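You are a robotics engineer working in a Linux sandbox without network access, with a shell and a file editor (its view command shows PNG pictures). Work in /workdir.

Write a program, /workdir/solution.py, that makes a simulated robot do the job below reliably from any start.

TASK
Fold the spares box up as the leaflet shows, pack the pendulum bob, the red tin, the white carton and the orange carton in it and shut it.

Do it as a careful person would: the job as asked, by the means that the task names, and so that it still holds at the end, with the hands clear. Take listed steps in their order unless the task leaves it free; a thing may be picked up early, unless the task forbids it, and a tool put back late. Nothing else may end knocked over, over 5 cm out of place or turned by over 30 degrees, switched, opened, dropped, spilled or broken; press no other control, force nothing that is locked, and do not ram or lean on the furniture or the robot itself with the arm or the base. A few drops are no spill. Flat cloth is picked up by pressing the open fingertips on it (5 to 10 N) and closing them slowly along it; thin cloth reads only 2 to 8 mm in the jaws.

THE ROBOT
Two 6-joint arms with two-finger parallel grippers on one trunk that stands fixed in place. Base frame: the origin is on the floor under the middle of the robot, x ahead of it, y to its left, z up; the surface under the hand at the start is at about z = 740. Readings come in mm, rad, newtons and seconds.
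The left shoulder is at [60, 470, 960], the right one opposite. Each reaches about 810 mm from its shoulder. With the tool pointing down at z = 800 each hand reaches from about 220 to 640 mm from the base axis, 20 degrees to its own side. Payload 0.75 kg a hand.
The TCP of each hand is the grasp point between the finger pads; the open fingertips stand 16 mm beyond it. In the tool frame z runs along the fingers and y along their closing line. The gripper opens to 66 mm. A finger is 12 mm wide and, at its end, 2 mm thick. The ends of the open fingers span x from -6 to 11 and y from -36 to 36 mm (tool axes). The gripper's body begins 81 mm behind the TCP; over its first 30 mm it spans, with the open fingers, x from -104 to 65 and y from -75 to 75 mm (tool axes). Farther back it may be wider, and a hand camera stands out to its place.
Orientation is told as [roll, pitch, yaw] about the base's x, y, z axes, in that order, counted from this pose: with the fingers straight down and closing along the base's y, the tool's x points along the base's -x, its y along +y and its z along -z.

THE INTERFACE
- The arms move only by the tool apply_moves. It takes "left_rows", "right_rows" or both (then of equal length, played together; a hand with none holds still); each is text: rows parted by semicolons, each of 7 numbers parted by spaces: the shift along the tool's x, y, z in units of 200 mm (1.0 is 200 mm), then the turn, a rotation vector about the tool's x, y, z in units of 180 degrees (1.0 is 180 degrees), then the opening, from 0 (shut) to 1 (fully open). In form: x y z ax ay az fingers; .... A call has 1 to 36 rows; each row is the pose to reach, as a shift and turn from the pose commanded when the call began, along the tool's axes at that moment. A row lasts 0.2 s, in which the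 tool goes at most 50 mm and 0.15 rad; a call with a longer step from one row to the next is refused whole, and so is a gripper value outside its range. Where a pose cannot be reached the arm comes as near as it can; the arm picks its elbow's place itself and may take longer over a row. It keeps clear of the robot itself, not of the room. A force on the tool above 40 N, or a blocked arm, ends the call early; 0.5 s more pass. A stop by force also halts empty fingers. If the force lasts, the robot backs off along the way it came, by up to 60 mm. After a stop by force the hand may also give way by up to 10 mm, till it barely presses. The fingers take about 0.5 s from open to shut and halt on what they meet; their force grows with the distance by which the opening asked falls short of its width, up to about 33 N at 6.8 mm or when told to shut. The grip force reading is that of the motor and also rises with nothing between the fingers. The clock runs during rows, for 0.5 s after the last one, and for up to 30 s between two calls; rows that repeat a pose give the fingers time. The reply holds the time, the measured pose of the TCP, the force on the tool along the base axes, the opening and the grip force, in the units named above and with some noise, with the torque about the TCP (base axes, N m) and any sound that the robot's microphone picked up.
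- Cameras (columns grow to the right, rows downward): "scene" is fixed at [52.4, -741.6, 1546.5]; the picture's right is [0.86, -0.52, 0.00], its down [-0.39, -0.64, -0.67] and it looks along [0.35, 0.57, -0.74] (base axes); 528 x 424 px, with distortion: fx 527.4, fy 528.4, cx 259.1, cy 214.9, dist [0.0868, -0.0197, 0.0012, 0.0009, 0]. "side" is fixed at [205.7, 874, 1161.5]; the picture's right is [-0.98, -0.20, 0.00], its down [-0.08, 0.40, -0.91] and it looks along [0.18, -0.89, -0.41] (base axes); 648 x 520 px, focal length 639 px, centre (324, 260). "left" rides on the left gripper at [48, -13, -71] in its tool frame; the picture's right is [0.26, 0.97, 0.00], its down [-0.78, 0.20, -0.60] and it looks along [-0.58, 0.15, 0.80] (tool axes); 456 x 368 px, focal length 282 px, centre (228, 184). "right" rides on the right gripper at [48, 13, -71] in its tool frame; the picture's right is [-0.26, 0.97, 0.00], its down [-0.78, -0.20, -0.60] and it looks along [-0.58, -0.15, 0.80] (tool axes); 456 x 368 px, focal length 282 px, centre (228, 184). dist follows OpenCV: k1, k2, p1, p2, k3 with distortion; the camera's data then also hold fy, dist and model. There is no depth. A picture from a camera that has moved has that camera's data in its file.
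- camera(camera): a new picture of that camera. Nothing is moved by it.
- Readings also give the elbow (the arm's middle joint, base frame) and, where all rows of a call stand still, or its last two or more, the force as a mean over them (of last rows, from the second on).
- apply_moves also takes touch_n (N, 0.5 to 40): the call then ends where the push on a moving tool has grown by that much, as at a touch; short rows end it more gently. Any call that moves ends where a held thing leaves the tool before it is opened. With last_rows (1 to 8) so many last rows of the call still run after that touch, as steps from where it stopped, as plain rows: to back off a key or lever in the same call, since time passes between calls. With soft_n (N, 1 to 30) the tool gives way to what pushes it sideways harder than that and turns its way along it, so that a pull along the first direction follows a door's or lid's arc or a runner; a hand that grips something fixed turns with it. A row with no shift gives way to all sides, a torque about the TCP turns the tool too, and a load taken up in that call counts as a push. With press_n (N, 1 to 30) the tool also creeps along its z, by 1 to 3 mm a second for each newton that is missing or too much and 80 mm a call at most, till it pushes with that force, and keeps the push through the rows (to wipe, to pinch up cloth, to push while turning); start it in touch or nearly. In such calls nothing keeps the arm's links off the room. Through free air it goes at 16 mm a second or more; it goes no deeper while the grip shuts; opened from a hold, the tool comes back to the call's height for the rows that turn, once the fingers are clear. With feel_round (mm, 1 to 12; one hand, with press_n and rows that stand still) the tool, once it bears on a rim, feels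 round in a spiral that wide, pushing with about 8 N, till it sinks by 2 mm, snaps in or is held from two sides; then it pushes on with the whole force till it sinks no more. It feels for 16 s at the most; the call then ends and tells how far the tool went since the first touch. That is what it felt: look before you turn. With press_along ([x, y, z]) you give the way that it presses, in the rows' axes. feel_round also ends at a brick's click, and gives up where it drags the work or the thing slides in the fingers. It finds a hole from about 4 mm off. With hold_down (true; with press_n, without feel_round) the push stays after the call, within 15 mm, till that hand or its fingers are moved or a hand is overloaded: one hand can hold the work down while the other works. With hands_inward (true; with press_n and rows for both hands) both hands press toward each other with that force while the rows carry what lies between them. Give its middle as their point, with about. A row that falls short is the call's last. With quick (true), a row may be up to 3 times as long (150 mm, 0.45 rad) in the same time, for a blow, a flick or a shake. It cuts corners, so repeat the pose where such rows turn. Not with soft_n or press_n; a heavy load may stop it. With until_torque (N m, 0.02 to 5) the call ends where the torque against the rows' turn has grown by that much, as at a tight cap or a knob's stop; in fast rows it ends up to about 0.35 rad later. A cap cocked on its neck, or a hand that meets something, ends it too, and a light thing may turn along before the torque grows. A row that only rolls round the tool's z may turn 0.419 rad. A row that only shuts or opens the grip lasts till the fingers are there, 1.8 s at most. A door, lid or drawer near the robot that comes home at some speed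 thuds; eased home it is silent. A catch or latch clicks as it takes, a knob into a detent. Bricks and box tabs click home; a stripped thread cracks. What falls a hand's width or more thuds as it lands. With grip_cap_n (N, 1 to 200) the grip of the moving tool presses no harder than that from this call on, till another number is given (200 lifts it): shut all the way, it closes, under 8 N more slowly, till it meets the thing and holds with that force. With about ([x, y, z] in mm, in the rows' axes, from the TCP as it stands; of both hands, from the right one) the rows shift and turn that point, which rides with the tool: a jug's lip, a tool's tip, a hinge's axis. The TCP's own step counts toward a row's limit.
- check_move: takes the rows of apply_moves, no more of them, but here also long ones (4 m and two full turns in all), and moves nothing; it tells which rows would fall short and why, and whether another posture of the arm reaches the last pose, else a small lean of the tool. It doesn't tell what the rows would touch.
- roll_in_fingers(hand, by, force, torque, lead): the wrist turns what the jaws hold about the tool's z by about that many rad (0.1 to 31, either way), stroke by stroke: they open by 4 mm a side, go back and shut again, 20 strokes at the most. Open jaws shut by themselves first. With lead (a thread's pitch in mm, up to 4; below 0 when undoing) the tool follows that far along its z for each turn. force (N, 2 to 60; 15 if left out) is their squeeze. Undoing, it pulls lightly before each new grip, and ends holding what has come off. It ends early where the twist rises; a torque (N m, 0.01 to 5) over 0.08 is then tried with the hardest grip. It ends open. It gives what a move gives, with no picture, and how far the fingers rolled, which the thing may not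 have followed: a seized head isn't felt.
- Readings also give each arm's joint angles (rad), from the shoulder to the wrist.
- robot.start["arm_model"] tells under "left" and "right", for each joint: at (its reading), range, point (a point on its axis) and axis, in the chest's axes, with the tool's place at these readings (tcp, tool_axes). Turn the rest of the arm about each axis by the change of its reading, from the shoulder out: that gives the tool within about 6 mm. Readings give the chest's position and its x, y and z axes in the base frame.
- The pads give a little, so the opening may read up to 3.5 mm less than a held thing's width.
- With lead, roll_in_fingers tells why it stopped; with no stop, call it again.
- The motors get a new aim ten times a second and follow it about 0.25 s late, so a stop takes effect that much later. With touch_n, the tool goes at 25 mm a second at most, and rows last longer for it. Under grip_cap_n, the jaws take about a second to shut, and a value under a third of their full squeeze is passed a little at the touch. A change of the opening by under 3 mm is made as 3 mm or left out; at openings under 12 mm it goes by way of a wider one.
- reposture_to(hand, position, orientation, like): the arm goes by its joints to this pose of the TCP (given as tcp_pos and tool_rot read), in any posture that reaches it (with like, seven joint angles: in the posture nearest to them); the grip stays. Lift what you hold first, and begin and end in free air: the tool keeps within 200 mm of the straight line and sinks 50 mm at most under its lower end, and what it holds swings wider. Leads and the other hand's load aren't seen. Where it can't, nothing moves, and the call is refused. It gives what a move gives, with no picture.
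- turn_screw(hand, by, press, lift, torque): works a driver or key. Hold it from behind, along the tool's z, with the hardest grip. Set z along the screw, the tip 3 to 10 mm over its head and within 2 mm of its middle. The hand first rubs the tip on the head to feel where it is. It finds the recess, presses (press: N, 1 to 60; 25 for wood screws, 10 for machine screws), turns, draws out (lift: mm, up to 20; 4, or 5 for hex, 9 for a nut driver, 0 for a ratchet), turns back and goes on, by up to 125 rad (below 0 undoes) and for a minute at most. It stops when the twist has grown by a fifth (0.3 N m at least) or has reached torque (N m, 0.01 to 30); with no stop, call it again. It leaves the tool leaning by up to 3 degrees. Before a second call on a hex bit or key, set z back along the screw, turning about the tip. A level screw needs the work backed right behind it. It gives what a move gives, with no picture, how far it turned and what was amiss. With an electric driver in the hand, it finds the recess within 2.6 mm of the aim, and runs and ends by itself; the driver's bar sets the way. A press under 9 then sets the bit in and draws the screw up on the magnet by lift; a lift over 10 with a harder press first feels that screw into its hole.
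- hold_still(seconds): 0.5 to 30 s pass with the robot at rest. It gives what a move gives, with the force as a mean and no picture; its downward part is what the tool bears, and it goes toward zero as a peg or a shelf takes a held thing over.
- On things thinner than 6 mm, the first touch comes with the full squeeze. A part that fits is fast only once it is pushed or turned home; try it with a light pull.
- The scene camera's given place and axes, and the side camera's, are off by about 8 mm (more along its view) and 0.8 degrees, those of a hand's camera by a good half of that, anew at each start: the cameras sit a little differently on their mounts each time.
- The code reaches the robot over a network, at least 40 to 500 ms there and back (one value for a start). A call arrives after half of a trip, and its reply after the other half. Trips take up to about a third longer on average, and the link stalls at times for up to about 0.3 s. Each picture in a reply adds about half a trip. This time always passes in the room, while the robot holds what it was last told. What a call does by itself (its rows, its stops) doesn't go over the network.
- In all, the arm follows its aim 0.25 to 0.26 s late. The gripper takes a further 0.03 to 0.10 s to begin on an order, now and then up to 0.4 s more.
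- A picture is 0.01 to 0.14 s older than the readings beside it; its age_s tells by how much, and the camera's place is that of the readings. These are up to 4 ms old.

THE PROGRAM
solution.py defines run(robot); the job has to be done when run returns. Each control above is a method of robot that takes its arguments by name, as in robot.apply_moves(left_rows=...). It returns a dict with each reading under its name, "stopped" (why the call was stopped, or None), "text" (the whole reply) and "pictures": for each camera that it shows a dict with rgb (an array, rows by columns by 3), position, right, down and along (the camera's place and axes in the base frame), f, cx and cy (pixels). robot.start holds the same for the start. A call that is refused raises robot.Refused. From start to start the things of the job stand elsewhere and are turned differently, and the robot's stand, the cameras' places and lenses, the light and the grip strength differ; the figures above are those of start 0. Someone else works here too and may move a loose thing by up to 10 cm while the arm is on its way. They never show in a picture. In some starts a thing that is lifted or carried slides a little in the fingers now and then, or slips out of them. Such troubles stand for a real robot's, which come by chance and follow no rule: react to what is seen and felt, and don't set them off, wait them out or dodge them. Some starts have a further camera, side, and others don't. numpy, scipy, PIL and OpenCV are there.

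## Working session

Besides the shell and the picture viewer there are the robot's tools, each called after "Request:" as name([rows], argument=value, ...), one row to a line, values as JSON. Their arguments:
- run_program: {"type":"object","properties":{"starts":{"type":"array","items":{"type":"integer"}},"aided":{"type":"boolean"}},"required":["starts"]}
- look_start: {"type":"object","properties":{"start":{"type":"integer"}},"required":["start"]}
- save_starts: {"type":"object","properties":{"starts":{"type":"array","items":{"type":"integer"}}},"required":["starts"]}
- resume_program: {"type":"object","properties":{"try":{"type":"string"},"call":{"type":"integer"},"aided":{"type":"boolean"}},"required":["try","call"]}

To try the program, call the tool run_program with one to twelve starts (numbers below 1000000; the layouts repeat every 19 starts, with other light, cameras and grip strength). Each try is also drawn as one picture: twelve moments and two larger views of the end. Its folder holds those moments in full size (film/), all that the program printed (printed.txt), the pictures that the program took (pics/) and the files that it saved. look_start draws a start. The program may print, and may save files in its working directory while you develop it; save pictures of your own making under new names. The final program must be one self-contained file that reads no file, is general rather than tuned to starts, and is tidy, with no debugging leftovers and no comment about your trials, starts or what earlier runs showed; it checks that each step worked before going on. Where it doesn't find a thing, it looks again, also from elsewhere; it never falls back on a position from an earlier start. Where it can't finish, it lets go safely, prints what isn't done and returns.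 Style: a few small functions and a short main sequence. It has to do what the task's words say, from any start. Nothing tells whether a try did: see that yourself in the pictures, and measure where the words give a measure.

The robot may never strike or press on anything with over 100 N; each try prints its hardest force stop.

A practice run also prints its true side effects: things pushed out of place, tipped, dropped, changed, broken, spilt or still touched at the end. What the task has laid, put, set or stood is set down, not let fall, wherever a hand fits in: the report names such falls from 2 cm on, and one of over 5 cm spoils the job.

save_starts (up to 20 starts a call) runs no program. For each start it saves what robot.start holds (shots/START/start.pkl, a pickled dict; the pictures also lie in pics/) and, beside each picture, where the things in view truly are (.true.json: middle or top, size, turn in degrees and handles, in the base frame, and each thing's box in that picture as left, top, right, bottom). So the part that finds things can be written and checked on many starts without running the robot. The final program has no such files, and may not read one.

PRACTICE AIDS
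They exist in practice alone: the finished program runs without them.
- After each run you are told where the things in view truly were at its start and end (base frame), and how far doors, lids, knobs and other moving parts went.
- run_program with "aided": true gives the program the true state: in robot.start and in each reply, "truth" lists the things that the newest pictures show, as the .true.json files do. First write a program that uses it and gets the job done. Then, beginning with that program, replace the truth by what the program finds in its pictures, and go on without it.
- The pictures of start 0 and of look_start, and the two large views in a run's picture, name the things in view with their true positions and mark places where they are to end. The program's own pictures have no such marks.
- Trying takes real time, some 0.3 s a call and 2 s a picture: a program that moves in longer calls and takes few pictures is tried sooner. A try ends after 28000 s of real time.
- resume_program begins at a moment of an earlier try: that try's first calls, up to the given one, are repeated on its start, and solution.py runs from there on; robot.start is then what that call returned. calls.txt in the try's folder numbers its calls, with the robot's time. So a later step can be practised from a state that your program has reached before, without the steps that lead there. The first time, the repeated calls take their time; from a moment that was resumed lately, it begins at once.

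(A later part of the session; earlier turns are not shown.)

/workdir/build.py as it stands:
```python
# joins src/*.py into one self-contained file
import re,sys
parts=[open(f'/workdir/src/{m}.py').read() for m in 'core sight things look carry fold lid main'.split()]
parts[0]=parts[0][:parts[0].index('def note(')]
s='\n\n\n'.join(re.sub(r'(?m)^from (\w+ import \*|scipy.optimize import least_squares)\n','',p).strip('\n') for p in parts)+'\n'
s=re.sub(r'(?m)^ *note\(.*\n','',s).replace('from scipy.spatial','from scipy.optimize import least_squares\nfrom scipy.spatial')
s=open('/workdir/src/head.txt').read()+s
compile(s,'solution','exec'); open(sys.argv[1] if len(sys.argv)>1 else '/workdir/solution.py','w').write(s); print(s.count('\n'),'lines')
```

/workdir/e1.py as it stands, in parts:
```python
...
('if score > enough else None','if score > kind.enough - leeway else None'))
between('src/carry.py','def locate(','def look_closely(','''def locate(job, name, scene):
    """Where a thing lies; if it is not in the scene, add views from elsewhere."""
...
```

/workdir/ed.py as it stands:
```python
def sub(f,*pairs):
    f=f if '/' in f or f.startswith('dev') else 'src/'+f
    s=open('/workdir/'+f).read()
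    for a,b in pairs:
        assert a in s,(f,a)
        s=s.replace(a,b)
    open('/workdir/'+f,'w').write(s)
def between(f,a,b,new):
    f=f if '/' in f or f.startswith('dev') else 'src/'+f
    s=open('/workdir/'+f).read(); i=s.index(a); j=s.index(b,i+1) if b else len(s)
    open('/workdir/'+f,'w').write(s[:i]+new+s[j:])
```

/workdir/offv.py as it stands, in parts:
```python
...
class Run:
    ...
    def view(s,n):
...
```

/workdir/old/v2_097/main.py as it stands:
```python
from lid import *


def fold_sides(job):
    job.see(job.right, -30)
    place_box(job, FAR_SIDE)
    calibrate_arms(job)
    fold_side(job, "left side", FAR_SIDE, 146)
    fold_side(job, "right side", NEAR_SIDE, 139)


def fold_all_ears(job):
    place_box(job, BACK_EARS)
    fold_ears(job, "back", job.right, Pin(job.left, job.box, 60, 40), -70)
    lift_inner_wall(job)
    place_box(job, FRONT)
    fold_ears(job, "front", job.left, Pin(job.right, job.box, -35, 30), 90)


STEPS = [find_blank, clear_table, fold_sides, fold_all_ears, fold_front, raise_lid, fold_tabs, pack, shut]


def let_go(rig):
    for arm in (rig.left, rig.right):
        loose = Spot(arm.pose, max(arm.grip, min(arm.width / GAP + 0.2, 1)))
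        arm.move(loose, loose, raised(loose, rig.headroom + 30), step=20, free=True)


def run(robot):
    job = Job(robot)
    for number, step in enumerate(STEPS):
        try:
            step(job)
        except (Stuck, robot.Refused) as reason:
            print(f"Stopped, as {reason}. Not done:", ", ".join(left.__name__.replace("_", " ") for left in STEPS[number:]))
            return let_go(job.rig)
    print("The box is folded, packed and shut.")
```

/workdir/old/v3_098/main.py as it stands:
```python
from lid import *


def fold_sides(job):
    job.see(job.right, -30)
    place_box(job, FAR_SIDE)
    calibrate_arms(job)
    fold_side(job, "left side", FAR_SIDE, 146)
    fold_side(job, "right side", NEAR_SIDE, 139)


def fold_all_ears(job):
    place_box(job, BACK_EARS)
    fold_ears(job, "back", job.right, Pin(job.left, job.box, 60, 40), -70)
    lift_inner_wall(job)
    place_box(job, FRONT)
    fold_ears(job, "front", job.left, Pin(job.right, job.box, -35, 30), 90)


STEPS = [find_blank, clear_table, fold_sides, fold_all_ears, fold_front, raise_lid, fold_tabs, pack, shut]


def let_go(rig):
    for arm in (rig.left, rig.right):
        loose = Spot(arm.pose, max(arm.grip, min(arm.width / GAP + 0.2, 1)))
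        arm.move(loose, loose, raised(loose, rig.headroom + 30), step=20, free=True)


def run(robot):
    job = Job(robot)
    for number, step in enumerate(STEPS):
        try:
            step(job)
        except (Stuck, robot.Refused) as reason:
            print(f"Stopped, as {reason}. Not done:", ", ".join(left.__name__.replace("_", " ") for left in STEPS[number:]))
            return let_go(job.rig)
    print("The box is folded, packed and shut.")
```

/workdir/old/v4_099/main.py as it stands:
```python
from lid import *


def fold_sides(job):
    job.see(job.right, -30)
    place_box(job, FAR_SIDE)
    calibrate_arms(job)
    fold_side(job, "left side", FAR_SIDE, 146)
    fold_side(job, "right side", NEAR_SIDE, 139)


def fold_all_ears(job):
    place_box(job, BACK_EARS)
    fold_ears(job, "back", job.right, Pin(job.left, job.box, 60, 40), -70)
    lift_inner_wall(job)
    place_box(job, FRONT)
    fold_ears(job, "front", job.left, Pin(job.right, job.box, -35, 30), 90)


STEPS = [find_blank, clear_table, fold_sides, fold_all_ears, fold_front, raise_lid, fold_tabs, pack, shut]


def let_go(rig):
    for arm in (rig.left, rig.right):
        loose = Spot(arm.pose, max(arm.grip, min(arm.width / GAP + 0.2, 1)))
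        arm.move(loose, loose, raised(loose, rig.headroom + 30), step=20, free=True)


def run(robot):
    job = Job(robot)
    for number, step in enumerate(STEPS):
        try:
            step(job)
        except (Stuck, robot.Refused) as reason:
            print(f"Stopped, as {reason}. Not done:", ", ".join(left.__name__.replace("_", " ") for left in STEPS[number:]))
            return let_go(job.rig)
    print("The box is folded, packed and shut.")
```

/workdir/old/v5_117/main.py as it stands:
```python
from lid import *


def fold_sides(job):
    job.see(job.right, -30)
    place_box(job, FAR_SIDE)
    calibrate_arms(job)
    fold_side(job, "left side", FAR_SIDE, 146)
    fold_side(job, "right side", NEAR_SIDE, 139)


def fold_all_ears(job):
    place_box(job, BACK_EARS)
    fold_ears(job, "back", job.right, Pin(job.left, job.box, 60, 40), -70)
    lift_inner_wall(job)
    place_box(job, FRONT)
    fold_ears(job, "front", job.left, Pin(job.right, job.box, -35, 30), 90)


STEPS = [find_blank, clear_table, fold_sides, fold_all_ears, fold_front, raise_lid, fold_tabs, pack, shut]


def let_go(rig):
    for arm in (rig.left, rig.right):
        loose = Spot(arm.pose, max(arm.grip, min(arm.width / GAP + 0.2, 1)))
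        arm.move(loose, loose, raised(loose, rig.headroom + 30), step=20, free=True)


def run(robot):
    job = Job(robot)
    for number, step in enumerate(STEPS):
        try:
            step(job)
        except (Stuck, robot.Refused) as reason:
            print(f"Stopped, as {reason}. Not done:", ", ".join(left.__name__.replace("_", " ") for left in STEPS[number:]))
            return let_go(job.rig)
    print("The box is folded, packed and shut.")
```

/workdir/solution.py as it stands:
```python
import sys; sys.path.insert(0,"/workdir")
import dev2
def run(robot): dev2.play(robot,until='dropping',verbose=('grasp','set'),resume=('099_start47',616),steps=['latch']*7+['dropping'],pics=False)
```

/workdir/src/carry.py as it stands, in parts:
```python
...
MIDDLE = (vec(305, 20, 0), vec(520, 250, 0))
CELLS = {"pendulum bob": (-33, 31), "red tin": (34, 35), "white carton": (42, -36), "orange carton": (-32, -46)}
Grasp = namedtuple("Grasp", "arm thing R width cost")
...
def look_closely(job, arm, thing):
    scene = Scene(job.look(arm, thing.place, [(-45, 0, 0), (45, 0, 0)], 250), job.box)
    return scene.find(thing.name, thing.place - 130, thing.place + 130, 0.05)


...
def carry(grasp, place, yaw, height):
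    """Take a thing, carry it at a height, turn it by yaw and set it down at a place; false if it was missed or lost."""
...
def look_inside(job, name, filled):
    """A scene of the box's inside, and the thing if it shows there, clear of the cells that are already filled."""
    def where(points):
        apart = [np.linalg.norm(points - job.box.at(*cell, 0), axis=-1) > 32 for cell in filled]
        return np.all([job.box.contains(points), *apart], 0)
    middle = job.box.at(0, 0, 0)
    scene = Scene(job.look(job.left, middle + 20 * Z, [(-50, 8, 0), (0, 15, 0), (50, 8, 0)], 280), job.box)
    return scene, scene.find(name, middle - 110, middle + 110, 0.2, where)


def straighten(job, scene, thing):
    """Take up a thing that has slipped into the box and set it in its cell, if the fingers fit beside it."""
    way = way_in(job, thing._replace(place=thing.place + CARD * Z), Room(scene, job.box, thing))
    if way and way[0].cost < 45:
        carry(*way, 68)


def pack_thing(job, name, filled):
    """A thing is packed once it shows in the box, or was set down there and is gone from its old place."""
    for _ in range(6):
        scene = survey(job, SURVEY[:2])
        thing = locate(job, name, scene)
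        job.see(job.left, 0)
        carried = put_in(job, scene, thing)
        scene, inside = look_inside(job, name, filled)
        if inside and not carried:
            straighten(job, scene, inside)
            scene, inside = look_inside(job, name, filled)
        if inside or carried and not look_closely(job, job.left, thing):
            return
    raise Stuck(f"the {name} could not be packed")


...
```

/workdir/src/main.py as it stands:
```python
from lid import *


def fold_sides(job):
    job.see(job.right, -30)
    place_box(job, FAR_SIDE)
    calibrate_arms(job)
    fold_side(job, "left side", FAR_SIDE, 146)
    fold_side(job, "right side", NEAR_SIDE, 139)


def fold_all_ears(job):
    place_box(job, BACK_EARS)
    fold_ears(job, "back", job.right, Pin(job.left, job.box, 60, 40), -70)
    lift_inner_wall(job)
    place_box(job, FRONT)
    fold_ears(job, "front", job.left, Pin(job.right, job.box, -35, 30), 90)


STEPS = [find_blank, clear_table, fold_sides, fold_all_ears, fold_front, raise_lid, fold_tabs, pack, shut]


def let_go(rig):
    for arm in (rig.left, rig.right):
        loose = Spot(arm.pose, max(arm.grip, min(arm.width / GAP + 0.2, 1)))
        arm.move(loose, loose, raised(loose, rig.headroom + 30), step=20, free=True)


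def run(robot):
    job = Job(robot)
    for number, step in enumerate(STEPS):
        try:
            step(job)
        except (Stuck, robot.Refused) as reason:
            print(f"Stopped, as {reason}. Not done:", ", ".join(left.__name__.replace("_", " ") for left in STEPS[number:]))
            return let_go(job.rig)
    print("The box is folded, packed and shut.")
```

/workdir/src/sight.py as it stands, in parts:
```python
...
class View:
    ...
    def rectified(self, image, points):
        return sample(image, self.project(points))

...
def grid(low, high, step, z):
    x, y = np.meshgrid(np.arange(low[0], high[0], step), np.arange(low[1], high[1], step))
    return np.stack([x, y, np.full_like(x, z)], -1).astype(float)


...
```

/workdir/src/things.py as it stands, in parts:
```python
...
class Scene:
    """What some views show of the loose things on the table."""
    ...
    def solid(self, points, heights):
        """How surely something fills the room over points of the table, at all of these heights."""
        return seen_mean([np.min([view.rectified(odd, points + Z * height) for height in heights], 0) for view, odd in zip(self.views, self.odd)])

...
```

Request:
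resume_program(try="099_start47", call=616, aided=true)

```text
start 47: the program ran to its end; ended at 1991 s after 197 calls; force stops 0; side effects: wp tin was dropped, not set down; wp gut was dropped, not set down; red tin was let fall 6 cm into its place; orange carton was let fall 6 cm into its place; picture: runs/137_start47/film.png
truly, at the start (base frame, mm): spares box middle [470.0, -302.0, 741.0], turned 166.0 degrees; pendulum bob middle [610.0, -37.0, 749.0], turned 49.0 degrees; spares box inside top [470.0, -304.0, 743.0], turned 166.0 degrees; red tin middle [394.0, -55.0, 749.0], turned -34.0 degrees; white carton middle [310.0, 267.0, 749.0], turned 104.0 degrees; orange carton middle [503.0, 55.0, 750.0], turned 85.0 degrees; spares box right side middle [362.0, -276.0, 741.0], turned to 0.0 degrees (shut 90.0, open 0.0); spares box right front ear middle [389.0, -167.0, 741.0], turned to -0.0 degrees (shut 90.0, open 0.0); spares box right back ear middle [336.0, -384.0, 741.0], turned to 0.0 degrees (shut 90.0, open 0.0); spares box front wall middle [496.0, -194.0, 741.0], turned to -0.0 degrees (shut 90.0, open 0.0); spares box wall top middle [503.0, -167.0, 741.0], turned to -0.0 degrees (shut 90.0, open 0.0); spares box back wall middle [444.0, -411.0, 741.0], turned to -0.0 degrees (shut 90.0, open 0.0); spares box inner wall middle [509.0, -140.0, 741.0], turned to 0.0 degrees (shut 90.0, open 0.0); spares box left side middle [578.0, -329.0, 741.0], turned to 0.0 degrees (shut 90.0, open 0.0); spares box left front ear middle [604.0, -219.0, 741.0], turned to -0.0 degrees (shut 90.0, open 0.0); spares box right lid wing middle [320.0, -493.0, 741.0], turned to 0.0 degrees (shut 90.0, open 0.0)
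truly, at the end (base frame, mm): spares box middle [368.0, 40.0, 741.0], turned 180.0 degrees; pendulum bob middle [335.0, 74.0, 752.0], turned 4.0 degrees; spares box inside top [368.0, 38.0, 743.0], turned 180.0 degrees; red tin middle [400.0, 71.0, 752.0], turned -21.0 degrees; white carton middle [411.0, 7.0, 762.0], turned 90.0 degrees; orange carton middle [337.0, 6.0, 753.0], turned 77.0 degrees; pendulum spider middle [502.0, 230.0, 765.0], turned -92.0 degrees; spares box wall top middle [369.0, 123.0, 791.0], turned to 86.0 degrees (shut 90.0, open 0.0); spares box left front ear middle [427.0, 123.0, 767.0], turned to 89.6 degrees (shut 90.0, open 0.0); yellow carton middle [360.0, -735.0, 750.0], turned -10.0 degrees; hour two tile middle [560.0, 470.0, 745.0], turned -95.0 degrees; gilt bezel ring middle [670.0, 295.0, 748.0], turned -90.0 degrees; spares box front wall middle [369.0, 127.0, 766.0], turned to 89.4 degrees (shut 90.0, open 0.0); spares box inner wall middle [369.0, 120.0, 767.0], turned to 93.1 degrees (shut 90.0, open 0.0); spares box right front ear middle [311.0, 123.0, 767.0], turned to 89.6 degrees (shut 90.0, open 0.0); hour nine tile middle [645.0, 470.0, 745.0], turned -76.0 degrees
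truly, parts that move: spares box right side turns from 90 (shut) to 0 (open) degrees: 0 at the start, 0 to 136.2 on the way, 89 at the end; spares box right front ear turns from 90 (shut) to 0 (open) degrees: -0 at the start, -3.4 to 151.9 on the way, 89.6 at the end; spares box right back ear turns from 90 (shut) to 0 (open) degrees: 0 at the start, -3.4 to 151.8 on the way, 81.2 at the end; spares box front wall turns from 90 (shut) to 0 (open) degrees: -0 at the start, -0.4 to 90.6 on the way, 89.4 at the end; spares box wall top turns from 90 (shut) to 0 (open) degrees: -0 at the start, -0 to 110 on the way, 86 at the end; spares box back wall turns from 90 (shut) to 0 (open) degrees: -0 at the start, -0.1 to 88.1 on the way, 23.5 at the end; spares box inner wall turns from 90 (shut) to 0 (open) degrees: 0 at the start, 0 to 107.7 on the way, 93.1 at the end; spares box left side turns from 90 (shut) to 0 (open) degrees: 0 at the start, 0 to 139.5 on the way, 89 at the end
pendulum bob True
red tin False
red tin True
white carton False
white carton True
orange carton False
```

```bash
cd /workdir; cut -c1-130 $(ls -d runs/1*_start47 | tail -1)/log.txt | grep -v " see "
```

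```text
624 find pendulum bob [307. 488.] 0.98 [-4.8 -2.2] dyaw -3
632 find pendulum bob [307. 488.] 0.97 [-4.8 -2.2] dyaw -3
632 pack pendulum bob left [307. 488.] -> [331.  66.] lean 0 w55 cost 0
634  grasp [-66.9 474.1   3.5] [-48.2 421.5   3.6] [-2 -1  2] g 54.2 31.6 box 370 40 0 |
637  set [-4.7 29.8  6.2] [-60.5  29.    6.3] [0 0 4] g 54.2 32.0 box 370 40 0 |
660 pack red tin left [394. 266.] -> [397.  77.] lean 0 w52 cost 0
662  grasp [ 56.2 225.1   4.5] [  4.3 224.4   4.5] [ 5 -1  7] g 50.3 31.7 box 368 40 0 |
665  set [ 31.9 -10.9  77.5] [ 30.3 -10.6  77.5] [-3  2  2] g 0.0 24.9 box 368 40 0 |
672 pack red tin left [394.  36.] -> [397.  77.] lean 0 w52 cost 0
674  grasp [55.7 -4.7  6. ] [ 3.4 -5.1  6. ] [-6  9  4] g 50.7 32.0 box 368 40 0 |
677  set [58.5 32.2 10.8] [ 6.2 32.1 10.8] [-4  4  4] g 50.7 31.9 box 368 40 0 |
700 pack white carton left [305. 267.] -> [405.   5.] lean 0 w30 cost 0
702  grasp [-59.4 226.7   2.3] [-61.  226.3   2.3] [-2  2  3] g 0.0 24.3 box 368 40 0 |
702  set [-59.4 226.7   2.3] [-61.  226.3   2.3] [-2  2  3] g 0.0 24.3 box 368 40 0 |
709 find white carton [297. -27.] 0.00 [ -68.2 -335.6] dyaw -37
725 pack white carton left [363. 308.] -> [405.   5.] lean 0 w30 cost 0
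727  grasp [ 13.3 265.5   3.4] [-16.3 260.2   3.3] [ 4 -1  8] g 28.5 31.8 box 368 40 0 |
730  set [ 58.1 -37.2  14.5] [ 28.  -37.   14.4] [-4  4 10] g 28.5 31.7 box 368 40 0 |
737 find white carton [411.   4.] 0.84 [ 3.2 -3.6] dyaw -5
745 find orange carton [325. 389.] 0.97 [-4.  -0.9] dyaw 1
753 find orange carton [325. 388.] 0.96 [-4.  -1.9] dyaw 1
753 pack orange carton left [325. 388.] -> [331.  -5.] lean 0 w45 cost 0
755  grasp [-17.7 354.4   4.2] [-59.2 337.3   3.8] [-1  1  3] g 43.3 31.5 box 368 40 0 |
758  set [-22.2 -38.6  80.2] [-23.8 -38.3  80.2] [-1  4 -3] g 0.0 24.9 box 368 40 0 |
765 find orange carton [331.  -0.] 0.49 [-2.9 -7.1] dyaw 4
773 find orange carton [237. 112.] 0.51 [-97.2 105.2] dyaw -33
779 find orange carton [236. 109.] 0.41 [-98.2 102.2] dyaw -21
786 find orange carton [224. 559.] 0.38 [-110.2  552.2] dyaw 16
793 find orange carton [229. 107.] 0.36 [-105.2  100.2] dyaw 4
799 find orange carton [229. 107.] 0.36 [-105.2  100.2] dyaw 4
806 find orange carton [ 759. -161.] 0.41 [ 424.8 -167.8] dyaw -10
813 find orange carton [ 758. -162.] 0.39 [ 423.8 -168.8] dyaw -10
STUCK in dropping 813 the orange carton is not to be found
```

```bash
cd /workdir; cat > t41.py <<'E'
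from offv import *
R=Run('137_start47'); ns=[n for n in R.ns if 758<n<=765]; vs=[R.view(n) for n in ns]; sc=Scene(vs,vs[0].box)
P=grid(vec(268,-60,0),vec(468,140,0),.8,TABLE); t=[]
for v,o in zip(vs,sc.odd):
    t.append(np.vstack([np.uint8(np.nan_to_num(v.rectified(np.float32(v.picture['rgb'][...,::-1]),P+Z*23))),cv2.cvtColor(np.uint8(np.nan_to_num(v.rectified(o,P+Z*23),nan=.5)*255),cv2.COLOR_GRAY2BGR)]))
t.append(np.vstack([cv2.cvtColor(np.uint8(np.nan_to_num(sc.solid(P,h),nan=.3)*255),cv2.COLOR_GRAY2BGR) for h in ((3,20),(17,23))]))
cv2.imwrite('v/a.png',np.hstack(t))
E
python3 t41.py
```

```text
(no output)
```

View /workdir/v/a.png

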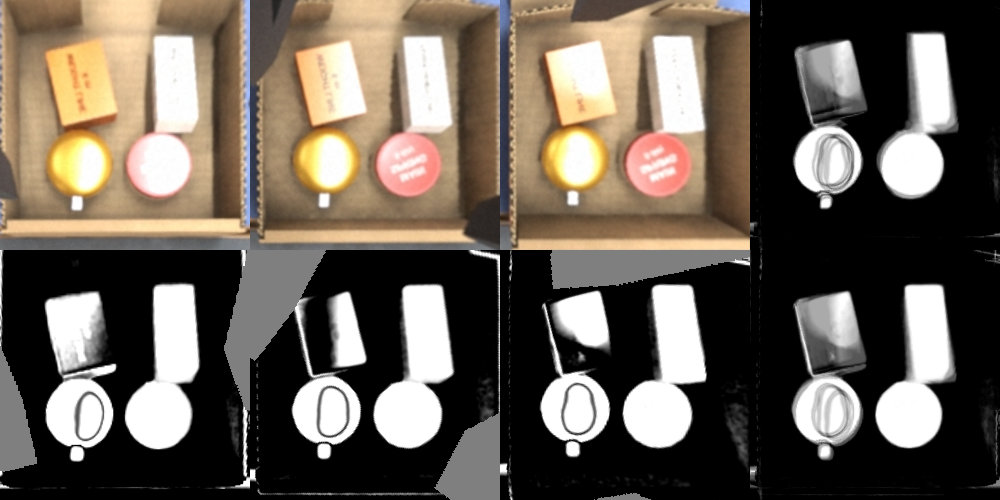

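```bash
cd /workdir; python3 - <<'E'
from ed import *
sub('carry.py',('"red tin": (34, 35)','"red tin": (34, 38)'),
("middle + 110, 0.2, where)","middle + 110, KINDS[name].enough - 0.4, where)"),
('"""A thing is packed once it shows in the box, or was set down there and is gone from its old place."""','"""A thing is packed once two of these hold: it was set down in the box, it shows there, it is gone from its old place."""'),
("if inside or carried and not look_closely(job, job.left, thing):","if inside and carried or (inside or carried) and not look_closely(job, job.left, thing):"))
E
python3 build.py; python3 -m pyflakes solution.py 2>&1 | head; awk 'length>150' solution.py | wc -l
```

```text
1651 lines
python3.13: No module named pyflakes
2
```

Request:
run_program(starts=[252,253,254,255,256,257,258,259,260,261,262,264], aided=false)

```text
start 252: the program ran to its end; ended at 2096 s after 795 calls; force stops 0; side effects: none; picture: runs/138_start252/film.png
truly, at the start (base frame, mm): spares box middle [405.0, -245.0, 741.0], turned 160.0 degrees; pendulum bob middle [571.0, 120.0, 749.0], turned 107.0 degrees; spares box inside top [404.0, -247.0, 743.0], turned 160.0 degrees; red tin middle [412.0, 6.0, 749.0], turned 73.0 degrees; white carton middle [256.0, 392.0, 749.0], turned 94.0 degrees; orange carton middle [501.0, 24.0, 750.0], turned -166.0 degrees; spares box right side middle [300.0, -208.0, 741.0], turned to 0.0 degrees (shut 90.0, open 0.0); spares box back wall middle [368.0, -350.0, 741.0], turned to -0.0 degrees (shut 90.0, open 0.0); spares box front wall middle [442.0, -140.0, 741.0], turned to -0.0 degrees (shut 90.0, open 0.0); pendulum spider middle [452.0, 280.0, 765.0], turned -92.0 degrees; spares box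 left side middle [510.0, -282.0, 741.0], turned to 0.0 degrees (shut 90.0, open 0.0); spares box wall top middle [452.0, -114.0, 741.0], turned to -0.0 degrees (shut 90.0, open 0.0); spares box right back ear middle [263.0, -312.0, 741.0], turned to 0.0 degrees (shut 90.0, open 0.0); spares box right front ear middle [338.0, -102.0, 741.0], turned to -0.0 degrees (shut 90.0, open 0.0); spares box left back ear middle [472.0, -387.0, 741.0], turned to 0.0 degrees (shut 90.0, open 0.0); spares box left front ear middle [547.0, -176.0, 741.0], turned to -0.0 degrees (shut 90.0, open 0.0)
truly, at the end (base frame, mm): spares box middle [374.0, 49.0, 741.0], turned -179.0 degrees; pendulum bob middle [341.0, 77.0, 752.0], turned 3.0 degrees; spares box inside top [374.0, 47.0, 743.0], turned -179.0 degrees; red tin middle [405.0, 93.0, 752.0], turned 85.0 degrees; white carton middle [416.0, 14.0, 752.0], turned 92.0 degrees; orange carton middle [345.0, 4.0, 753.0], turned 93.0 degrees; yellow carton middle [310.0, -685.0, 750.0], turned -10.0 degrees; pendulum spider middle [452.0, 280.0, 765.0], turned -92.0 degrees; green carton middle [450.0, -690.0, 749.0], turned 7.0 degrees; hour two tile middle [510.0, 520.0, 745.0], turned -95.0 degrees; spares box wall top middle [372.0, 133.0, 791.0], turned to 90.3 degrees (shut 90.0, open 0.0); spares box right front ear middle [315.0, 131.0, 766.0], turned to 89.6 degrees (shut 90.0, open 0.0); spares box front wall middle [372.0, 136.0, 766.0], turned to 89.4 degrees (shut 90.0, open 0.0); spares box inner wall middle [372.0, 129.0, 766.0], turned to 88.9 degrees (shut 90.0, open 0.0); spares box lid flap middle [372.0, 124.0, 771.0], turned to 87.3 degrees (shut 90.0, open 0.0); spares box left front ear middle [429.0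, 134.0, 766.0], turned to 89.6 degrees (shut 90.0, open 0.0)
truly, parts that move: spares box right side turns from 90 (shut) to 0 (open) degrees: 0 at the start, 0 to 139.4 on the way, 89.5 at the end; spares box back wall turns from 90 (shut) to 0 (open) degrees: -0 at the start, -0.3 to 90.5 on the way, 87.4 at the end; spares box front wall turns from 90 (shut) to 0 (open) degrees: -0 at the start, -0.2 to 90.8 on the way, 89.4 at the end; spares box left side turns from 90 (shut) to 0 (open) degrees: 0 at the start, 0 to 139.7 on the way, 89.5 at the end; spares box wall top turns from 90 (shut) to 0 (open) degrees: -0 at the start, -0.1 to 110.7 on the way, 90.3 at the end; spares box right back ear turns from 90 (shut) to 0 (open) degrees: 0 at the start, -10.1 to 153.5 on the way, 89.4 at the end; spares box right front ear turns from 90 (shut) to 0 (open) degrees: -0 at the start, -10.1 to 151.1 on the way, 89.6 at the end; spares box left back ear turns from 90 (shut) to 0 (open) degrees: 0 at the start, -10.6 to 153.2 on the way, 89.4 at the end
The box is folded, packed and shut.

start 253: the program ran to its end; ended at 1980 s after 834 calls; force stops 0; side effects: none; picture: runs/138_start253/film.png
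truly, at the start (base frame, mm): spares box middle [322.0, -224.0, 741.0], turned 173.0 degrees; pendulum bob middle [443.0, 155.0, 749.0], turned -95.0 degrees; spares box inside top [322.0, -226.0, 743.0], turned 173.0 degrees; red tin middle [434.0, 32.0, 749.0], turned 100.0 degrees; white carton middle [341.0, 229.0, 749.0], turned -121.0 degrees; orange carton middle [530.0, 36.0, 750.0], turned 83.0 degrees; spares box front wall middle [336.0, -114.0, 741.0], turned to -0.0 degrees (shut 90.0, open 0.0); spares box wall top middle [340.0, -86.0, 741.0], turned to -0.0 degrees (shut 90.0, open 0.0); spares box right front ear middle [227.0, -98.0, 741.0], turned to -0.0 degrees (shut 90.0, open 0.0); spares box right side middle [212.0, -209.0, 741.0], turned to -0.0 degrees (shut 90.0, open 0.0); spares box inner wall middle [344.0, -59.0, 741.0], turned to -0.0 degrees (shut 90.0, open 0.0); spares box left front ear middle [447.0, -127.0, 741.0], turned to -0.0 degrees (shut 90.0, open 0.0); spares box left side middle [432.0, -238.0, 741.0], turned to 0.0 degrees (shut 90.0, open 0.0); spares box back wall middle [307.0, -334.0, 741.0], turned to -0.0 degrees (shut 90.0, open 0.0); spares box right back ear middle [197.0, -319.0, 741.0], turned to 0.0 degrees (shut 90.0, open 0.0); spares box left back ear middle [418.0, -348.0, 741.0], turned to 0.0 degrees (shut 90.0, open 0.0)
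truly, at the end (base frame, mm): spares box middle [372.0, 37.0, 741.0], turned 180.0 degrees; pendulum bob middle [336.0, 68.0, 752.0], turned -179.0 degrees; spares box inside top [372.0, 35.0, 743.0], turned 180.0 degrees; red tin middle [407.0, 79.0, 752.0], turned 108.0 degrees; white carton middle [415.0, 4.0, 752.0], turned -90.0 degrees; orange carton middle [339.0, -5.0, 753.0], turned 90.0 degrees; yellow carton middle [310.0, -685.0, 750.0], turned -10.0 degrees; pendulum spider middle [452.0, 280.0, 765.0], turned -92.0 degrees; green carton middle [450.0, -690.0, 749.0], turned 7.0 degrees; hour two tile middle [510.0, 520.0, 745.0], turned -95.0 degrees; spares box wall top middle [372.0, 120.0, 791.0], turned to 87.8 degrees (shut 90.0, open 0.0); spares box right front ear middle [315.0, 121.0, 766.0], turned to 89.6 degrees (shut 90.0, open 0.0); spares box front wall middle [372.0, 124.0, 766.0], turned to 89.4 degrees (shut 90.0, open 0.0); spares box lid flap middle [372.0, 112.0, 774.0], turned to 88.1 degrees (shut 90.0, open 0.0); spares box inner wall middle [372.0, 116.0, 767.0], turned to 91.3 degrees (shut 90.0, open 0.0); hour one tile middle [510.0, 605.0, 745.0], turned -71.0 degrees
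truly, parts that move: spares box front wall turns from 90 (shut) to 0 (open) degrees: -0 at the start, -0.3 to 90.6 on the way, 89.4 at the end; spares box wall top turns from 90 (shut) to 0 (open) degrees: -0 at the start, -0.3 to 107.2 on the way, 87.8 at the end; spares box right front ear turns from 90 (shut) to 0 (open) degrees: -0 at the start, -8.4 to 153.1 on the way, 89.6 at the end; spares box right side turns from 90 (shut) to 0 (open) degrees: -0 at the start, -0 to 138.6 on the way, 89.5 at the end; spares box inner wall turns from 90 (shut) to 0 (open) degrees: -0 at the start, -0 to 109.1 on the way, 91.3 at the end; spares box left front ear turns from 90 (shut) to 0 (open) degrees: -0 at the start, -8.2 to 153.7 on the way, 89.6 at the end; spares box left side turns from 90 (shut) to 0 (open) degrees: 0 at the start, 0 to 138.5 on the way, 89.5 at the end; spares box back wall turns from 90 (shut) to 0 (open) degrees: -0 at the start, -0.3 to 90.5 on the way, 87.3 at the end
The box is folded, packed and shut.

start 254: the program ran to its end; ended at 2003 s after 852 calls; force stops 0; side effects: none; picture: runs/138_start254/film.png
truly, at the start (base frame, mm): spares box middle [303.0, -228.0, 741.0], turned 157.0 degrees; pendulum bob middle [244.0, 44.0, 749.0], turned -139.0 degrees; spares box inside top [302.0, -230.0, 743.0], turned 157.0 degrees; red tin middle [601.0, 104.0, 749.0], turned -89.0 degrees; white carton middle [240.0, 269.0, 749.0], turned 116.0 degrees; orange carton middle [409.0, 41.0, 750.0], turned -79.0 degrees; spares box front wall middle [347.0, -126.0, 741.0], turned to -0.0 degrees (shut 90.0, open 0.0); spares box wall top middle [358.0, -100.0, 741.0], turned to -0.0 degrees (shut 90.0, open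 0.0); spares box inner wall middle [368.0, -75.0, 741.0], turned to -0.0 degrees (shut 90.0, open 0.0); spares box right front ear middle [245.0, -82.0, 741.0], turned to -0.0 degrees (shut 90.0, open 0.0); spares box left front ear middle [449.0, -169.0, 741.0], turned to -0.0 degrees (shut 90.0, open 0.0); spares box right side middle [201.0, -185.0, 741.0], turned to 0.0 degrees (shut 90.0, open 0.0); spares box left side middle [405.0, -272.0, 741.0], turned to -0.0 degrees (shut 90.0, open 0.0); pendulum spider middle [402.0, 330.0, 765.0], turned -92.0 degrees; spares box back wall middle [259.0, -331.0, 741.0], turned to -0.0 degrees (shut 90.0, open 0.0); spares box right back ear middle [157.0, -287.0, 741.0], turned to 0.0 degrees (shut 90.0, open 0.0)
truly, at the end (base frame, mm): spares box middle [371.0, 47.0, 741.0], turned -179.0 degrees; pendulum bob middle [336.0, 78.0, 752.0], turned 177.0 degrees; spares box inside top [371.0, 45.0, 743.0], turned -179.0 degrees; red tin middle [404.0, 91.0, 752.0], turned -121.0 degrees; white carton middle [412.0, 12.0, 752.0], turned 90.0 degrees; orange carton middle [342.0, 5.0, 753.0], turned -90.0 degrees; pendulum spider middle [402.0, 330.0, 765.0], turned -92.0 degrees; yellow carton middle [260.0, -635.0, 750.0], turned -10.0 degrees; green carton middle [400.0, -640.0, 749.0], turned 7.0 degrees; hour two tile middle [460.0, 570.0, 745.0], turned -95.0 degrees; spares box wall top middle [369.0, 130.0, 791.0], turned to 87.1 degrees (shut 90.0, open 0.0); gilt bezel ring middle [570.0, 395.0, 748.0], turned -90.0 degrees; spares box right front ear middle [312.0, 129.0, 766.0], turned to 89.6 degrees (shut 90.0, open 0.0); spares box front wall middle [369.0, 133.0, 766.0], turned to 89.4 degrees (shut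 90.0, open 0.0); spares box inner wall middle [369.0, 126.0, 767.0], turned to 92.0 degrees (shut 90.0, open 0.0); spares box lid flap middle [370.0, 122.0, 771.0], turned to 87.1 degrees (shut 90.0, open 0.0)
truly, parts that move: spares box front wall turns from 90 (shut) to 0 (open) degrees: -0 at the start, -0.6 to 90.5 on the way, 89.4 at the end; spares box wall top turns from 90 (shut) to 0 (open) degrees: -0 at the start, -0.8 to 107 on the way, 87.1 at the end; spares box inner wall turns from 90 (shut) to 0 (open) degrees: -0 at the start, -0 to 108.2 on the way, 92 at the end; spares box right front ear turns from 90 (shut) to 0 (open) degrees: -0 at the start, -5.6 to 150.6 on the way, 89.6 at the end; spares box left front ear turns from 90 (shut) to 0 (open) degrees: -0 at the start, -7.6 to 158.8 on the way, 89.6 at the end; spares box right side turns from 90 (shut) to 0 (open) degrees: 0 at the start, 0 to 137.3 on the way, 89.5 at the end; spares box left side turns from 90 (shut) to 0 (open) degrees: -0 at the start, -0 to 138.2 on the way, 89.5 at the end; spares box back wall turns from 90 (shut) to 0 (open) degrees: -0 at the start, -0.3 to 90.5 on the way, 87.4 at the end
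The box is folded, packed and shut.

start 255: the program ran to its end; ended at 2458 s after 897 calls; force stops 0; side effects: none; picture: runs/138_start255/film.png
truly, at the start (base frame, mm): spares box middle [399.0, -339.0, 741.0], turned -151.0 degrees; pendulum bob middle [384.0, 22.0, 749.0], turned 1.0 degrees; spares box inside top [400.0, -340.0, 743.0], turned -151.0 degrees; red tin middle [521.0, 104.0, 749.0], turned -15.0 degrees; white carton middle [464.0, 318.0, 749.0], turned -97.0 degrees; orange carton middle [542.0, -63.0, 750.0], turned -20.0 degrees; spares box left side middle [496.0, -286.0, 741.0], turned to 0.0 degrees (shut 90.0, open 0.0); spares box left front ear middle [442.0, -187.0, 741.0], turned to -0.0 degrees (shut 90.0, open 0.0); spares box left back ear middle [549.0, -383.0, 741.0], turned to 0.0 degrees (shut 90.0, open 0.0); spares box front wall middle [345.0, -241.0, 741.0], turned to -0.0 degrees (shut 90.0, open 0.0); spares box back wall middle [452.0, -437.0, 741.0], turned to -0.0 degrees (shut 90.0, open 0.0); spares box wall top middle [332.0, -217.0, 741.0], turned to -0.0 degrees (shut 90.0, open 0.0); pendulum spider middle [502.0, 230.0, 765.0], turned -92.0 degrees; spares box right side middle [301.0, -392.0, 741.0], turned to 0.0 degrees (shut 90.0, open 0.0); spares box inner wall middle [319.0, -193.0, 741.0], turned to 0.0 degrees (shut 90.0, open 0.0); spares box right front ear middle [247.0, -293.0, 741.0], turned to -0.0 degrees (shut 90.0, open 0.0)
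truly, at the end (base frame, mm): spares box middle [361.0, 40.0, 741.0], turned -180.0 degrees; pendulum bob middle [328.0, 77.0, 752.0], turned 4.0 degrees; spares box inside top [361.0, 38.0, 743.0], turned -180.0 degrees; red tin middle [395.0, 88.0, 752.0], turned -11.0 degrees; white carton middle [402.0, 6.0, 752.0], turned -89.0 degrees; orange carton middle [328.0, -4.0, 753.0], turned -90.0 degrees; yellow carton middle [360.0, -735.0, 750.0], turned -10.0 degrees; pendulum spider middle [502.0, 230.0, 765.0], turned -92.0 degrees; spares box wall top middle [361.0, 123.0, 791.0], turned to 90.2 degrees (shut 90.0, open 0.0); hour two tile middle [560.0, 470.0, 745.0], turned -95.0 degrees; spares box front wall middle [361.0, 126.0, 766.0], turned to 89.4 degrees (shut 90.0, open 0.0); spares box right front ear middle [303.0, 123.0, 766.0], turned to 89.6 degrees (shut 90.0, open 0.0); spares box inner wall middle [361.0, 119.0, 766.0], turned to 89.0 degrees (shut 90.0, open 0.0); spares box lid flap middle [361.0, 115.0, 771.0], turned to 87.1 degrees (shut 90.0, open 0.0); green carton middle [500.0, -740.0, 749.0], turned 7.0 degrees; spares box left front ear middle [418.0, 123.0, 766.0], turned to 89.6 degrees (shut 90.0, open 0.0)
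truly, parts that move: spares box left side turns from 90 (shut) to 0 (open) degrees: 0 at the start, 0 to 141.6 on the way, 89.6 at the end; spares box left front ear turns from 90 (shut) to 0 (open) degrees: -0 at the start, -14.6 to 158.9 on the way, 89.6 at the end; spares box left back ear turns from 90 (shut) to 0 (open) degrees: 0 at the start, -14.6 to 152.7 on the way, 89.4 at the end; spares box front wall turns from 90 (shut) to 0 (open) degrees: -0 at the start, -0.2 to 91.1 on the way, 89.4 at the end; spares box back wall turns from 90 (shut) to 0 (open) degrees: -0 at the start, -0.3 to 90.6 on the way, 87.4 at the end; spares box wall top turns from 90 (shut) to 0 (open) degrees: -0 at the start, -0.2 to 109.1 on the way, 90.2 at the end; spares box right side turns from 90 (shut) to 0 (open) degrees: 0 at the start, 0 to 140.8 on the way, 89.6 at the end; spares box inner wall turns from 90 (shut) to 0 (open) degrees: 0 at the start, 0 to 109 on the way, 89 at the end
The box is folded, packed and shut.

start 256: the program ran to its end; ended at 2024 s after 833 calls; force stops 0; side effects: none; picture: runs/138_start256/film.png
truly, at the start (base frame, mm): spares box middle [470.0, -302.0, 741.0], turned 166.0 degrees; pendulum bob middle [610.0, -37.0, 749.0], turned 49.0 degrees; spares box inside top [470.0, -304.0, 743.0], turned 166.0 degrees; red tin middle [394.0, -55.0, 749.0], turned -34.0 degrees; white carton middle [310.0, 267.0, 749.0], turned 104.0 degrees; orange carton middle [503.0, 55.0, 750.0], turned 85.0 degrees; spares box back wall middle [444.0, -411.0, 741.0], turned to -0.0 degrees (shut 90.0, open 0.0); spares box right side middle [362.0, -276.0, 741.0], turned to 0.0 degrees (shut 90.0, open 0.0); spares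 box right back ear middle [336.0, -384.0, 741.0], turned to 0.0 degrees (shut 90.0, open 0.0); pendulum spider middle [502.0, 230.0, 765.0], turned -92.0 degrees; spares box left side middle [578.0, -329.0, 741.0], turned to 0.0 degrees (shut 90.0, open 0.0); spares box front wall middle [496.0, -194.0, 741.0], turned to -0.0 degrees (shut 90.0, open 0.0); spares box left back ear middle [552.0, -436.0, 741.0], turned to 0.0 degrees (shut 90.0, open 0.0); spares box right front ear middle [389.0, -167.0, 741.0], turned to -0.0 degrees (shut 90.0, open 0.0); spares box wall top middle [503.0, -167.0, 741.0], turned to -0.0 degrees (shut 90.0, open 0.0); spares box lid middle [419.0, -514.0, 741.0], turned to 0.0 degrees (shut 90.0, open 0.0)
truly, at the end (base frame, mm): spares box middle [366.0, 46.0, 741.0], turned 179.0 degrees; pendulum bob middle [333.0, 80.0, 752.0], turned 2.0 degrees; spares box inside top [366.0, 44.0, 743.0], turned 179.0 degrees; red tin middle [401.0, 85.0, 752.0], turned -10.0 degrees; white carton middle [405.0, 10.0, 752.0], turned 89.0 degrees; orange carton middle [334.0, 5.0, 753.0], turned 89.0 degrees; yellow carton middle [360.0, -735.0, 750.0], turned -10.0 degrees; pendulum spider middle [502.0, 230.0, 765.0], turned -92.0 degrees; spares box wall top middle [367.0, 129.0, 791.0], turned to 85.9 degrees (shut 90.0, open 0.0); hour two tile middle [560.0, 470.0, 745.0], turned -95.0 degrees; spares box right front ear middle [310.0, 130.0, 766.0], turned to 89.6 degrees (shut 90.0, open 0.0); spares box front wall middle [367.0, 133.0, 766.0], turned to 89.4 degrees (shut 90.0, open 0.0); spares box inner wall middle [367.0, 125.0, 767.0], turned to 93.2 degrees (shut 90.0, open 0.0); spares box lid flap middle [367.0, 121.0,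 770.0], turned to 86.9 degrees (shut 90.0, open 0.0); green carton middle [500.0, -740.0, 749.0], turned 7.0 degrees; spares box left front ear middle [425.0, 128.0, 766.0], turned to 89.6 degrees (shut 90.0, open 0.0)
truly, parts that move: spares box back wall turns from 90 (shut) to 0 (open) degrees: -0 at the start, -0.2 to 90.5 on the way, 87.4 at the end; spares box right side turns from 90 (shut) to 0 (open) degrees: 0 at the start, 0 to 139 on the way, 89.6 at the end; spares box right back ear turns from 90 (shut) to 0 (open) degrees: 0 at the start, -9.3 to 152.7 on the way, 89.4 at the end; spares box left side turns from 90 (shut) to 0 (open) degrees: 0 at the start, 0 to 139.9 on the way, 89.6 at the end; spares box front wall turns from 90 (shut) to 0 (open) degrees: -0 at the start, -0.2 to 90.8 on the way, 89.4 at the end; spares box left back ear turns from 90 (shut) to 0 (open) degrees: 0 at the start, -11.1 to 152.1 on the way, 89.4 at the end; spares box right front ear turns from 90 (shut) to 0 (open) degrees: -0 at the start, -9.3 to 151.3 on the way, 89.6 at the end; spares box wall top turns from 90 (shut) to 0 (open) degrees: -0 at the start, -0 to 108.1 on the way, 85.9 at the end
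The box is folded, packed and shut.

start 257: the program ran to its end; ended at 2100 s after 865 calls; force stops 0; side effects: none; picture: runs/138_start257/film.png
truly, at the start (base frame, mm): spares box middle [401.0, -394.0, 741.0], turned 145.0 degrees; pendulum bob middle [571.0, -166.0, 749.0], turned 122.0 degrees; spares box inside top [400.0, -395.0, 743.0], turned 145.0 degrees; red tin middle [492.0, -25.0, 749.0], turned 122.0 degrees; white carton middle [353.0, 233.0, 749.0], turned 93.0 degrees; orange carton middle [323.0, 72.0, 750.0], turned -86.0 degrees; spares box right side middle [311.0, -330.0, 741.0], turned to 0.0 degrees (shut 90.0, open 0.0); spares box front wall middle [466.0, -303.0, 741.0], turned to -0.0 degrees (shut 90.0, open 0.0); spares box back wall middle [337.0, -485.0, 741.0], turned to -0.0 degrees (shut 90.0, open 0.0); spares box right front ear middle [376.0, -238.0, 741.0], turned to -0.0 degrees (shut 90.0, open 0.0); spares box right back ear middle [247.0, -420.0, 741.0], turned to 0.0 degrees (shut 90.0, open 0.0); spares box wall top middle [482.0, -280.0, 741.0], turned to -0.0 degrees (shut 90.0, open 0.0); spares box left side middle [492.0, -458.0, 741.0], turned to 0.0 degrees (shut 90.0, open 0.0); spares box inner wall middle [498.0, -258.0, 741.0], turned to -0.0 degrees (shut 90.0, open 0.0); spares box left front ear middle [557.0, -366.0, 741.0], turned to -0.0 degrees (shut 90.0, open 0.0); spares box left back ear middle [428.0, -548.0, 741.0], turned to 0.0 degrees (shut 90.0, open 0.0)
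truly, at the end (base frame, mm): spares box middle [360.0, 50.0, 741.0], turned -180.0 degrees; pendulum bob middle [325.0, 83.0, 752.0], turned -179.0 degrees; spares box inside top [360.0, 48.0, 743.0], turned -180.0 degrees; red tin middle [393.0, 94.0, 752.0], turned 156.0 degrees; white carton middle [400.0, 21.0, 752.0], turned 90.0 degrees; orange carton middle [327.0, 8.0, 753.0], turned -91.0 degrees; hour two tile middle [510.0, 420.0, 745.0], turned -95.0 degrees; hour one tile middle [510.0, 505.0, 745.0], turned -71.0 degrees; yellow carton middle [310.0, -785.0, 750.0], turned -10.0 degrees; spares box wall top middle [359.0, 134.0, 791.0], turned to 86.6 degrees (shut 90.0, open 0.0); pendulum spider middle [452.0, 180.0, 765.0], turned -92.0 degrees; spares box right front ear middle [302.0, 134.0, 766.0], turned to 89.6 degrees (shut 90.0, open 0.0); spares box front wall middle [359.0, 137.0, 766.0], turned to 89.4 degrees (shut 90.0, open 0.0); spares box inner wall middle [359.0, 130.0, 767.0], turned to 92.6 degrees (shut 90.0, open 0.0); spares box lid flap middle [359.0, 125.0, 772.0], turned to 87.5 degrees (shut 90.0, open 0.0); spares box left front ear middle [417.0, 134.0, 766.0], turned to 89.6 degrees (shut 90.0, open 0.0)
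truly, parts that move: spares box right side turns from 90 (shut) to 0 (open) degrees: 0 at the start, 0 to 138.2 on the way, 89.5 at the end; spares box front wall turns from 90 (shut) to 0 (open) degrees: -0 at the start, -0.2 to 91.3 on the way, 89.4 at the end; spares box back wall turns from 90 (shut) to 0 (open) degrees: -0 at the start, -0.2 to 90.6 on the way, 87.4 at the end; spares box right front ear turns from 90 (shut) to 0 (open) degrees: -0 at the start, -7.6 to 150.3 on the way, 89.6 at the end; spares box right back ear turns from 90 (shut) to 0 (open) degrees: 0 at the start, -7.6 to 150.9 on the way, 89.4 at the end; spares box wall top turns from 90 (shut) to 0 (open) degrees: -0 at the start, -0.1 to 110.5 on the way, 86.6 at the end; spares box left side turns from 90 (shut) to 0 (open) degrees: 0 at the start, 0 to 138.2 on the way, 89.5 at the end; spares box inner wall turns from 90 (shut) to 0 (open) degrees: -0 at the start, -0 to 109 on the way, 92.6 at the end
The box is folded, packed and shut.

start 258: the program ran to its end; ended at 2058 s after 833 calls; force stops 1, the hardest at 40 N; side effects: none; picture: runs/138_start258/film.png
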